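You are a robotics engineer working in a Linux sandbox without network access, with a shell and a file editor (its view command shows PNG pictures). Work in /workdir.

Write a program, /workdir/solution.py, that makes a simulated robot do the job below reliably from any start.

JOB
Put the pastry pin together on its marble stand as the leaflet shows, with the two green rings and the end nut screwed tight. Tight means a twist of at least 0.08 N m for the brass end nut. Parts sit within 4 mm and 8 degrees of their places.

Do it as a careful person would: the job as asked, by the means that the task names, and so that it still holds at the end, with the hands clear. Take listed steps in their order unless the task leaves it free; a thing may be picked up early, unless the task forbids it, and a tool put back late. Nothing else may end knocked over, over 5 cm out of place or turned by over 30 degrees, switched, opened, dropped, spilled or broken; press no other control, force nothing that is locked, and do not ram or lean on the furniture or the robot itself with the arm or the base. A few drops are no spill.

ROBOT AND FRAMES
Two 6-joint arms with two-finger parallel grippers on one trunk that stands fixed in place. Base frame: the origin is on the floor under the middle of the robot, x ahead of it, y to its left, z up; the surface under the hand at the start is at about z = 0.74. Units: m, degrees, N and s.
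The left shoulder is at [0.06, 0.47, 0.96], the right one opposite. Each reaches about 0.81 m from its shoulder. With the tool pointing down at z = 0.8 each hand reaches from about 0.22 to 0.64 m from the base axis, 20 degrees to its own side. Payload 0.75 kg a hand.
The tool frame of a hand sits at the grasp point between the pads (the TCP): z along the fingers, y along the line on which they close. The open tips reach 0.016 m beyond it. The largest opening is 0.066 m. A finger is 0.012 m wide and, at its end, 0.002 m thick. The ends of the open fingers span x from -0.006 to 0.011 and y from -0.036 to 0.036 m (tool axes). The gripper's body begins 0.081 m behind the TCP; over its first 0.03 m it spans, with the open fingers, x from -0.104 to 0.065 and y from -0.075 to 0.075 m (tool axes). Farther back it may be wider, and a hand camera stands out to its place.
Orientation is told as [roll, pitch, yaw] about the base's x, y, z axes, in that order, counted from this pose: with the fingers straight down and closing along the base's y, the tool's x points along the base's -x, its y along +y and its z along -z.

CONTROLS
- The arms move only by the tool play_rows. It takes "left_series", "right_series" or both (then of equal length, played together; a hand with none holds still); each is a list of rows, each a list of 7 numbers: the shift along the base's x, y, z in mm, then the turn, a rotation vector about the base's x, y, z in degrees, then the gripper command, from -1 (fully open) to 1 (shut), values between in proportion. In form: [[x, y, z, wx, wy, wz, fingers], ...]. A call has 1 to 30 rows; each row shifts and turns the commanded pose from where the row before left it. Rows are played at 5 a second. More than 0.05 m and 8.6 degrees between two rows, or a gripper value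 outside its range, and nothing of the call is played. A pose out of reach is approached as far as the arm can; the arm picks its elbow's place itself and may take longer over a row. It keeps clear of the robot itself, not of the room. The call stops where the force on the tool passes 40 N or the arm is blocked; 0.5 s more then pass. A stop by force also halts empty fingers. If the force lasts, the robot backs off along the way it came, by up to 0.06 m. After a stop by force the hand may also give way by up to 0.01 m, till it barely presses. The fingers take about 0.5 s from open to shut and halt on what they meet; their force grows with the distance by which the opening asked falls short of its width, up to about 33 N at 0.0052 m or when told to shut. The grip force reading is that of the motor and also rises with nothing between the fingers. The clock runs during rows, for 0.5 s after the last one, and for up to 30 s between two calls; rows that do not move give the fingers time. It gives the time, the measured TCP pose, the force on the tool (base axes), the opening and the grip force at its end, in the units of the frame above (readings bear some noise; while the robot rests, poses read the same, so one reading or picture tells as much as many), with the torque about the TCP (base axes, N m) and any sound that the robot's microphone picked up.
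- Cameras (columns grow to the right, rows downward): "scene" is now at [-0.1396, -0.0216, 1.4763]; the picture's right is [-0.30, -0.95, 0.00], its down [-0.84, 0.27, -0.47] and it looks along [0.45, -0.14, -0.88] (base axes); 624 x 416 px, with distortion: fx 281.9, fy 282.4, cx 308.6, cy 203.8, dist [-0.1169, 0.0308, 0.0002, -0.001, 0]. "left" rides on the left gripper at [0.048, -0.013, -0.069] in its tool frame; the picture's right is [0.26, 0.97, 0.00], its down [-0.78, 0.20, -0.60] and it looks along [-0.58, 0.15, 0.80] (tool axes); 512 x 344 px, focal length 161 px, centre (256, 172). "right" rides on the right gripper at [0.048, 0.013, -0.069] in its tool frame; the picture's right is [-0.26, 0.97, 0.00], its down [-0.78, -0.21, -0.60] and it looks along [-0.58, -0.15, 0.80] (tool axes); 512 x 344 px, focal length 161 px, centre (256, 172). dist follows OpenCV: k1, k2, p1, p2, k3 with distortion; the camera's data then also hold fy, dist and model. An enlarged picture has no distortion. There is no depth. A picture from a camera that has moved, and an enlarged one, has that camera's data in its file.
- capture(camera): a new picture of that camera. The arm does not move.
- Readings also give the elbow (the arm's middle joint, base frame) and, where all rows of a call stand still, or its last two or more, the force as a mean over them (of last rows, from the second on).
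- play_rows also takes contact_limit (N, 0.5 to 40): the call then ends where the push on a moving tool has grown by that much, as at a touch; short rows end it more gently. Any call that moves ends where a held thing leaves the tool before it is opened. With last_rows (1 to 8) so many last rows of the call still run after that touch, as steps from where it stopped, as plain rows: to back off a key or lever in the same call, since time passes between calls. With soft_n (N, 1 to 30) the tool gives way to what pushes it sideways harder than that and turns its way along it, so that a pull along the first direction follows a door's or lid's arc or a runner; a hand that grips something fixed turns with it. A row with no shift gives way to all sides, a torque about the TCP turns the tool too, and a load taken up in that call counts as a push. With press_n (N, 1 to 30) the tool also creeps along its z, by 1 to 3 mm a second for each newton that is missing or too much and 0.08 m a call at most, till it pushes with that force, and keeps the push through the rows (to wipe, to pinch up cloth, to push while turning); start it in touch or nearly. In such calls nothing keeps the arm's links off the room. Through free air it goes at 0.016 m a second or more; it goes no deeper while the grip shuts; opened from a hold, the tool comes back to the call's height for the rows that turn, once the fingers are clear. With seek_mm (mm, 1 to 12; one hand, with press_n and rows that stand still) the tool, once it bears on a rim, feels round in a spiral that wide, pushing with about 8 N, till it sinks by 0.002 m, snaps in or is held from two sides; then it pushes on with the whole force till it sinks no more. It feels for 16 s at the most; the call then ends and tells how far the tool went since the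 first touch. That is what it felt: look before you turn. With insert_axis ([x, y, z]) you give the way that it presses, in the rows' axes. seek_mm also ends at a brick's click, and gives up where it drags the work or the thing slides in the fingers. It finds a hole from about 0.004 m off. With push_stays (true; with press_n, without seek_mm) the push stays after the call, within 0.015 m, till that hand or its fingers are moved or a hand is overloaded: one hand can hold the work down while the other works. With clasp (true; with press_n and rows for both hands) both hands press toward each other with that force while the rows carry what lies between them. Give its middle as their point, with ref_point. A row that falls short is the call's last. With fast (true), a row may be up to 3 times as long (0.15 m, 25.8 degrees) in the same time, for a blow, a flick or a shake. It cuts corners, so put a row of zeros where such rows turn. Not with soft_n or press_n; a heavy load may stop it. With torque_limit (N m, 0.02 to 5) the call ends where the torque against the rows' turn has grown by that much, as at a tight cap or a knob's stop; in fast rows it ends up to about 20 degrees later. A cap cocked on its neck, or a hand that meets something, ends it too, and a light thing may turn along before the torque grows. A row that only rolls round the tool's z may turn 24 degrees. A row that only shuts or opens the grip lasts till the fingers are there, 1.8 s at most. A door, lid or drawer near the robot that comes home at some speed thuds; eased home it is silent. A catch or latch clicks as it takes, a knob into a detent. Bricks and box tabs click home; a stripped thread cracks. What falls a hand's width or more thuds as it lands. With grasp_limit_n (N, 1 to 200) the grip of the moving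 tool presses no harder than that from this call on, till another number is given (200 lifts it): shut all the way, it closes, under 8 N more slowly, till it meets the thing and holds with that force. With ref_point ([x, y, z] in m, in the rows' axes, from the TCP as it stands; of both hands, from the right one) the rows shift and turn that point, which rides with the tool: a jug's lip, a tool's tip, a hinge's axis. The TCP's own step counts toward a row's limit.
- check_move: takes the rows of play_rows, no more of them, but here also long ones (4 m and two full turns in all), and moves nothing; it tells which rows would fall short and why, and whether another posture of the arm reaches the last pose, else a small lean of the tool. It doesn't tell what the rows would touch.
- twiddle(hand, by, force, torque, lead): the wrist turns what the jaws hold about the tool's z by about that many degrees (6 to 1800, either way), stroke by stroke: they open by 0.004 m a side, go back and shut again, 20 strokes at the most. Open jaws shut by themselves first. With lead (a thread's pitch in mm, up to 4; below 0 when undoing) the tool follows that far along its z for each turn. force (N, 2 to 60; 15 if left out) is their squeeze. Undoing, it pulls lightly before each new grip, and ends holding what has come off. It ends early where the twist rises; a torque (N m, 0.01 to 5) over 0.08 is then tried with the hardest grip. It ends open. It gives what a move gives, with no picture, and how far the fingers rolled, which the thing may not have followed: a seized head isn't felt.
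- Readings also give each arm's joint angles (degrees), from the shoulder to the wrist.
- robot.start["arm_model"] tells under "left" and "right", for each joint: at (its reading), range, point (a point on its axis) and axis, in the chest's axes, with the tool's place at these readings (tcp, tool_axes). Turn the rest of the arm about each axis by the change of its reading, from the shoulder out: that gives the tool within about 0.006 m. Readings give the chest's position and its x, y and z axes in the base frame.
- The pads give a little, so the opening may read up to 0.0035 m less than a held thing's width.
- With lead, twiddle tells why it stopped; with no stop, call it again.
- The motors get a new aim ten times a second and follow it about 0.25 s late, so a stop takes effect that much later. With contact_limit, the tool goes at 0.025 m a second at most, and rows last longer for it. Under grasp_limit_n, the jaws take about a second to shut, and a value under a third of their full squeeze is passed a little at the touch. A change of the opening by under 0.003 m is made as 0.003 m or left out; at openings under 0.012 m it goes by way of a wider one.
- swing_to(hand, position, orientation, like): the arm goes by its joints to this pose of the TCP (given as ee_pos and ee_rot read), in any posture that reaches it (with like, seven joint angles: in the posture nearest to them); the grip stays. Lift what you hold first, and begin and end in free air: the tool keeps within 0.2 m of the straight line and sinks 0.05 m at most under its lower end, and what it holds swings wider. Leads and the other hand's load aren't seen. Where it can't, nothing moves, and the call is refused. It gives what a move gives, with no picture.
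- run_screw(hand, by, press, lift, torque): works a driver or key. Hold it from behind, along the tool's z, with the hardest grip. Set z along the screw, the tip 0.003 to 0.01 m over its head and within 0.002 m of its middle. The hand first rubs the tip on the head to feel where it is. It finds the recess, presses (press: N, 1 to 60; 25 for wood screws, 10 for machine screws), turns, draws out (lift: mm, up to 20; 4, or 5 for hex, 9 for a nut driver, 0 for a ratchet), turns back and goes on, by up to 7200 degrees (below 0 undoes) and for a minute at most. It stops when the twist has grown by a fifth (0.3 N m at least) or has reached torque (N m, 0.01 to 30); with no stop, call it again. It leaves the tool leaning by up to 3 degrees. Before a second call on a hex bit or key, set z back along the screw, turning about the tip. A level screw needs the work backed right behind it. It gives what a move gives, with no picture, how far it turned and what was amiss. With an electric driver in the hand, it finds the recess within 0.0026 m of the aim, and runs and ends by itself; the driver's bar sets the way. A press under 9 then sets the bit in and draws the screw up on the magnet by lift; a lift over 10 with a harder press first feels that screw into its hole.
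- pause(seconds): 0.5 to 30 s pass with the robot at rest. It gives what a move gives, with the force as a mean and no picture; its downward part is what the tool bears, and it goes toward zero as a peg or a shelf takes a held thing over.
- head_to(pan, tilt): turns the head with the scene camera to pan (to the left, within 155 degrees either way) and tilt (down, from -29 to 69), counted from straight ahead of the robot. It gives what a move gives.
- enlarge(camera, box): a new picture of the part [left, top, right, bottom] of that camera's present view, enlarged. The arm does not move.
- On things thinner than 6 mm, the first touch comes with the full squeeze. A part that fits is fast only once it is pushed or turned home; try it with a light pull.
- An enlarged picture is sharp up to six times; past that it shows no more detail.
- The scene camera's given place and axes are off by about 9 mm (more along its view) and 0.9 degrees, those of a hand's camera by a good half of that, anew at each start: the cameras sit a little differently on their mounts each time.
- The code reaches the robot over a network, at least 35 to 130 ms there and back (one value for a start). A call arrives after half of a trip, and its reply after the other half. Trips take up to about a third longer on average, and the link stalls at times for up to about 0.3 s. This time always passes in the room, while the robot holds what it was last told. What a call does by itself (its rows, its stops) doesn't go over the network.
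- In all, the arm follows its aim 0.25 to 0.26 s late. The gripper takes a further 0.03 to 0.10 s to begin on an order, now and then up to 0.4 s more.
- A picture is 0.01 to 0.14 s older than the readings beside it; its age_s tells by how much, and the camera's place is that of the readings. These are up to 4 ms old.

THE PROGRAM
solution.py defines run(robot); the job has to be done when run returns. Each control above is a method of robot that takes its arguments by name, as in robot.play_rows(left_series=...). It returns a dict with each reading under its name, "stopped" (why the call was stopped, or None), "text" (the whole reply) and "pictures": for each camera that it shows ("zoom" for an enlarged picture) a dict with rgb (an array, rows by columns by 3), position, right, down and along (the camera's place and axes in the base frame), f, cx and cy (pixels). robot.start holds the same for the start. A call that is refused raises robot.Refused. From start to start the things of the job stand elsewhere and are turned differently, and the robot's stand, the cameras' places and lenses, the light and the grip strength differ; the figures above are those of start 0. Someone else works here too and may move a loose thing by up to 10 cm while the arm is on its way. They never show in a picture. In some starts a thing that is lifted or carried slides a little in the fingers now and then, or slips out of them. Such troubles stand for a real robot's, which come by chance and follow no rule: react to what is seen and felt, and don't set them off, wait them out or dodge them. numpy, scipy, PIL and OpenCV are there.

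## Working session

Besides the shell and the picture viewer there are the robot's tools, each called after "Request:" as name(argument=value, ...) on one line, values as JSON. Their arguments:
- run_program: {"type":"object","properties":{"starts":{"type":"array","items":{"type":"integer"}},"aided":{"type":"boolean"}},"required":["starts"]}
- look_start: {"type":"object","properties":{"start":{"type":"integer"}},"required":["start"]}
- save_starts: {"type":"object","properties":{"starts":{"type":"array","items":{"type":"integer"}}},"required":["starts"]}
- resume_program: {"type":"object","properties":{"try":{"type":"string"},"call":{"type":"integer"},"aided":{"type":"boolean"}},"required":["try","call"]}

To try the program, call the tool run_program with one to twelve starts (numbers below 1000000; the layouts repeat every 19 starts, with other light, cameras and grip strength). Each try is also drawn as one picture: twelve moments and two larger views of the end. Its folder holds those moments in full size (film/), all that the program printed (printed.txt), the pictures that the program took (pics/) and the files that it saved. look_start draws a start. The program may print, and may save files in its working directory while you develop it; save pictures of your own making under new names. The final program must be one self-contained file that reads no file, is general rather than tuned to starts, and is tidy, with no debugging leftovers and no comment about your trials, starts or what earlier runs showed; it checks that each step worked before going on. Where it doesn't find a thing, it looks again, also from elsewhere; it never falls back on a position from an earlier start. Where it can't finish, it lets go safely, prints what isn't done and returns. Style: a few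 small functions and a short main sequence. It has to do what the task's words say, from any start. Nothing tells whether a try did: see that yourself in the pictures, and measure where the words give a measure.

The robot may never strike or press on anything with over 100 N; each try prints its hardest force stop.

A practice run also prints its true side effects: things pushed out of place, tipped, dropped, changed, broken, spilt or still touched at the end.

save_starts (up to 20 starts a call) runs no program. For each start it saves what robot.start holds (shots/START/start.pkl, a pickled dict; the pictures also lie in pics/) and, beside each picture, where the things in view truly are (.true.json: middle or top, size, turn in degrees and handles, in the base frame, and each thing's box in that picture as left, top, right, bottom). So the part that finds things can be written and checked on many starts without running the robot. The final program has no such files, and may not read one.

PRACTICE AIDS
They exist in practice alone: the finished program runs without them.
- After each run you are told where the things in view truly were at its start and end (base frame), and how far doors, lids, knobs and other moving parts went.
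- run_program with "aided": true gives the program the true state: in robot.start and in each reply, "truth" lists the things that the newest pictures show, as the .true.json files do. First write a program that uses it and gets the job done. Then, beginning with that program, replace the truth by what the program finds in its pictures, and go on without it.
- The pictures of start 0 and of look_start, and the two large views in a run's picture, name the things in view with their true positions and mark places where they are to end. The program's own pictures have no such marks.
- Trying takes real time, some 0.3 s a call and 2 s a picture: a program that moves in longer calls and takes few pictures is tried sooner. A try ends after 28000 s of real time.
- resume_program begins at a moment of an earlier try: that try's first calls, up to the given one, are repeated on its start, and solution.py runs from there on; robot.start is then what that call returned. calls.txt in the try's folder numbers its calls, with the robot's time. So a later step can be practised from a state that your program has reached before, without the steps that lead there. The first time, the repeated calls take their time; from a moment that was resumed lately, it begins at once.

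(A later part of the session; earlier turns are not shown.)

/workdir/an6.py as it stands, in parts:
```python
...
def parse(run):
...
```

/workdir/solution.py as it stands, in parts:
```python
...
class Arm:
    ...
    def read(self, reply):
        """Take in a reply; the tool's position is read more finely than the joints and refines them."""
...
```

```bash
cd /workdir; md5sum solution.py final_v3.py runs/075_start3000/solution.py runs/076_start3023/solution.py; python3 -c "import ast;ast.parse(open('solution.py').read());print('parses')"; grep -n "open(\|pickle\|truth\|np.load" solution.py; cat runs/075_*/printed.txt runs/076_*/printed.txt | sed 's/0\.[0-9]* N m/x/' | sort | uniq -c | sort -rn
```

```text
25059c189cb4978ee7e597474bb0a569  solution.py
25059c189cb4978ee7e597474bb0a569  final_v3.py
25059c189cb4978ee7e597474bb0a569  runs/075_start3000/solution.py
25059c189cb4978ee7e597474bb0a569  runs/076_start3023/solution.py
parses
     24 The pin is together; the nut took a twist of x.
      3 While trying to screw the nut tight: the nut does not get tight.
      2 While trying to move the end nut aside: the end nut is not where it was.
      1 While trying to screw the nut tight: the thread has not taken.
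      1 While trying to screw the nut tight: the left arm was stopped: stopped in row 6 (left hand): the held thing left the tool; the commanded pose is now the measured one.
      1 While trying to screw the nut tight: the end nut is not where it was.
      1 While trying to move the loose handle aside: the loose handle is not where it was.
      1 While trying to move the end nut aside: the left arm was stopped: stopped in row 15 (left hand): the held thing left the tool; the commanded pose is now the measured one.
      1 While trying to fit the right ring: the green ring is not where it was.
      1 While trying to fit the right ring: the green ring is not seen in line with its seat.
      1 While trying to fit the loose handle: the loose handle is not where it was.
      1 While trying to fit the left ring: the left arm was stopped: stopped in row 1 (left hand): the force on the tool passed its limit at 40 N (the readings are from after the stop); the commanded pose is now the measured one.
      1 While trying to fit the left ring: the green ring is not where it was.
```

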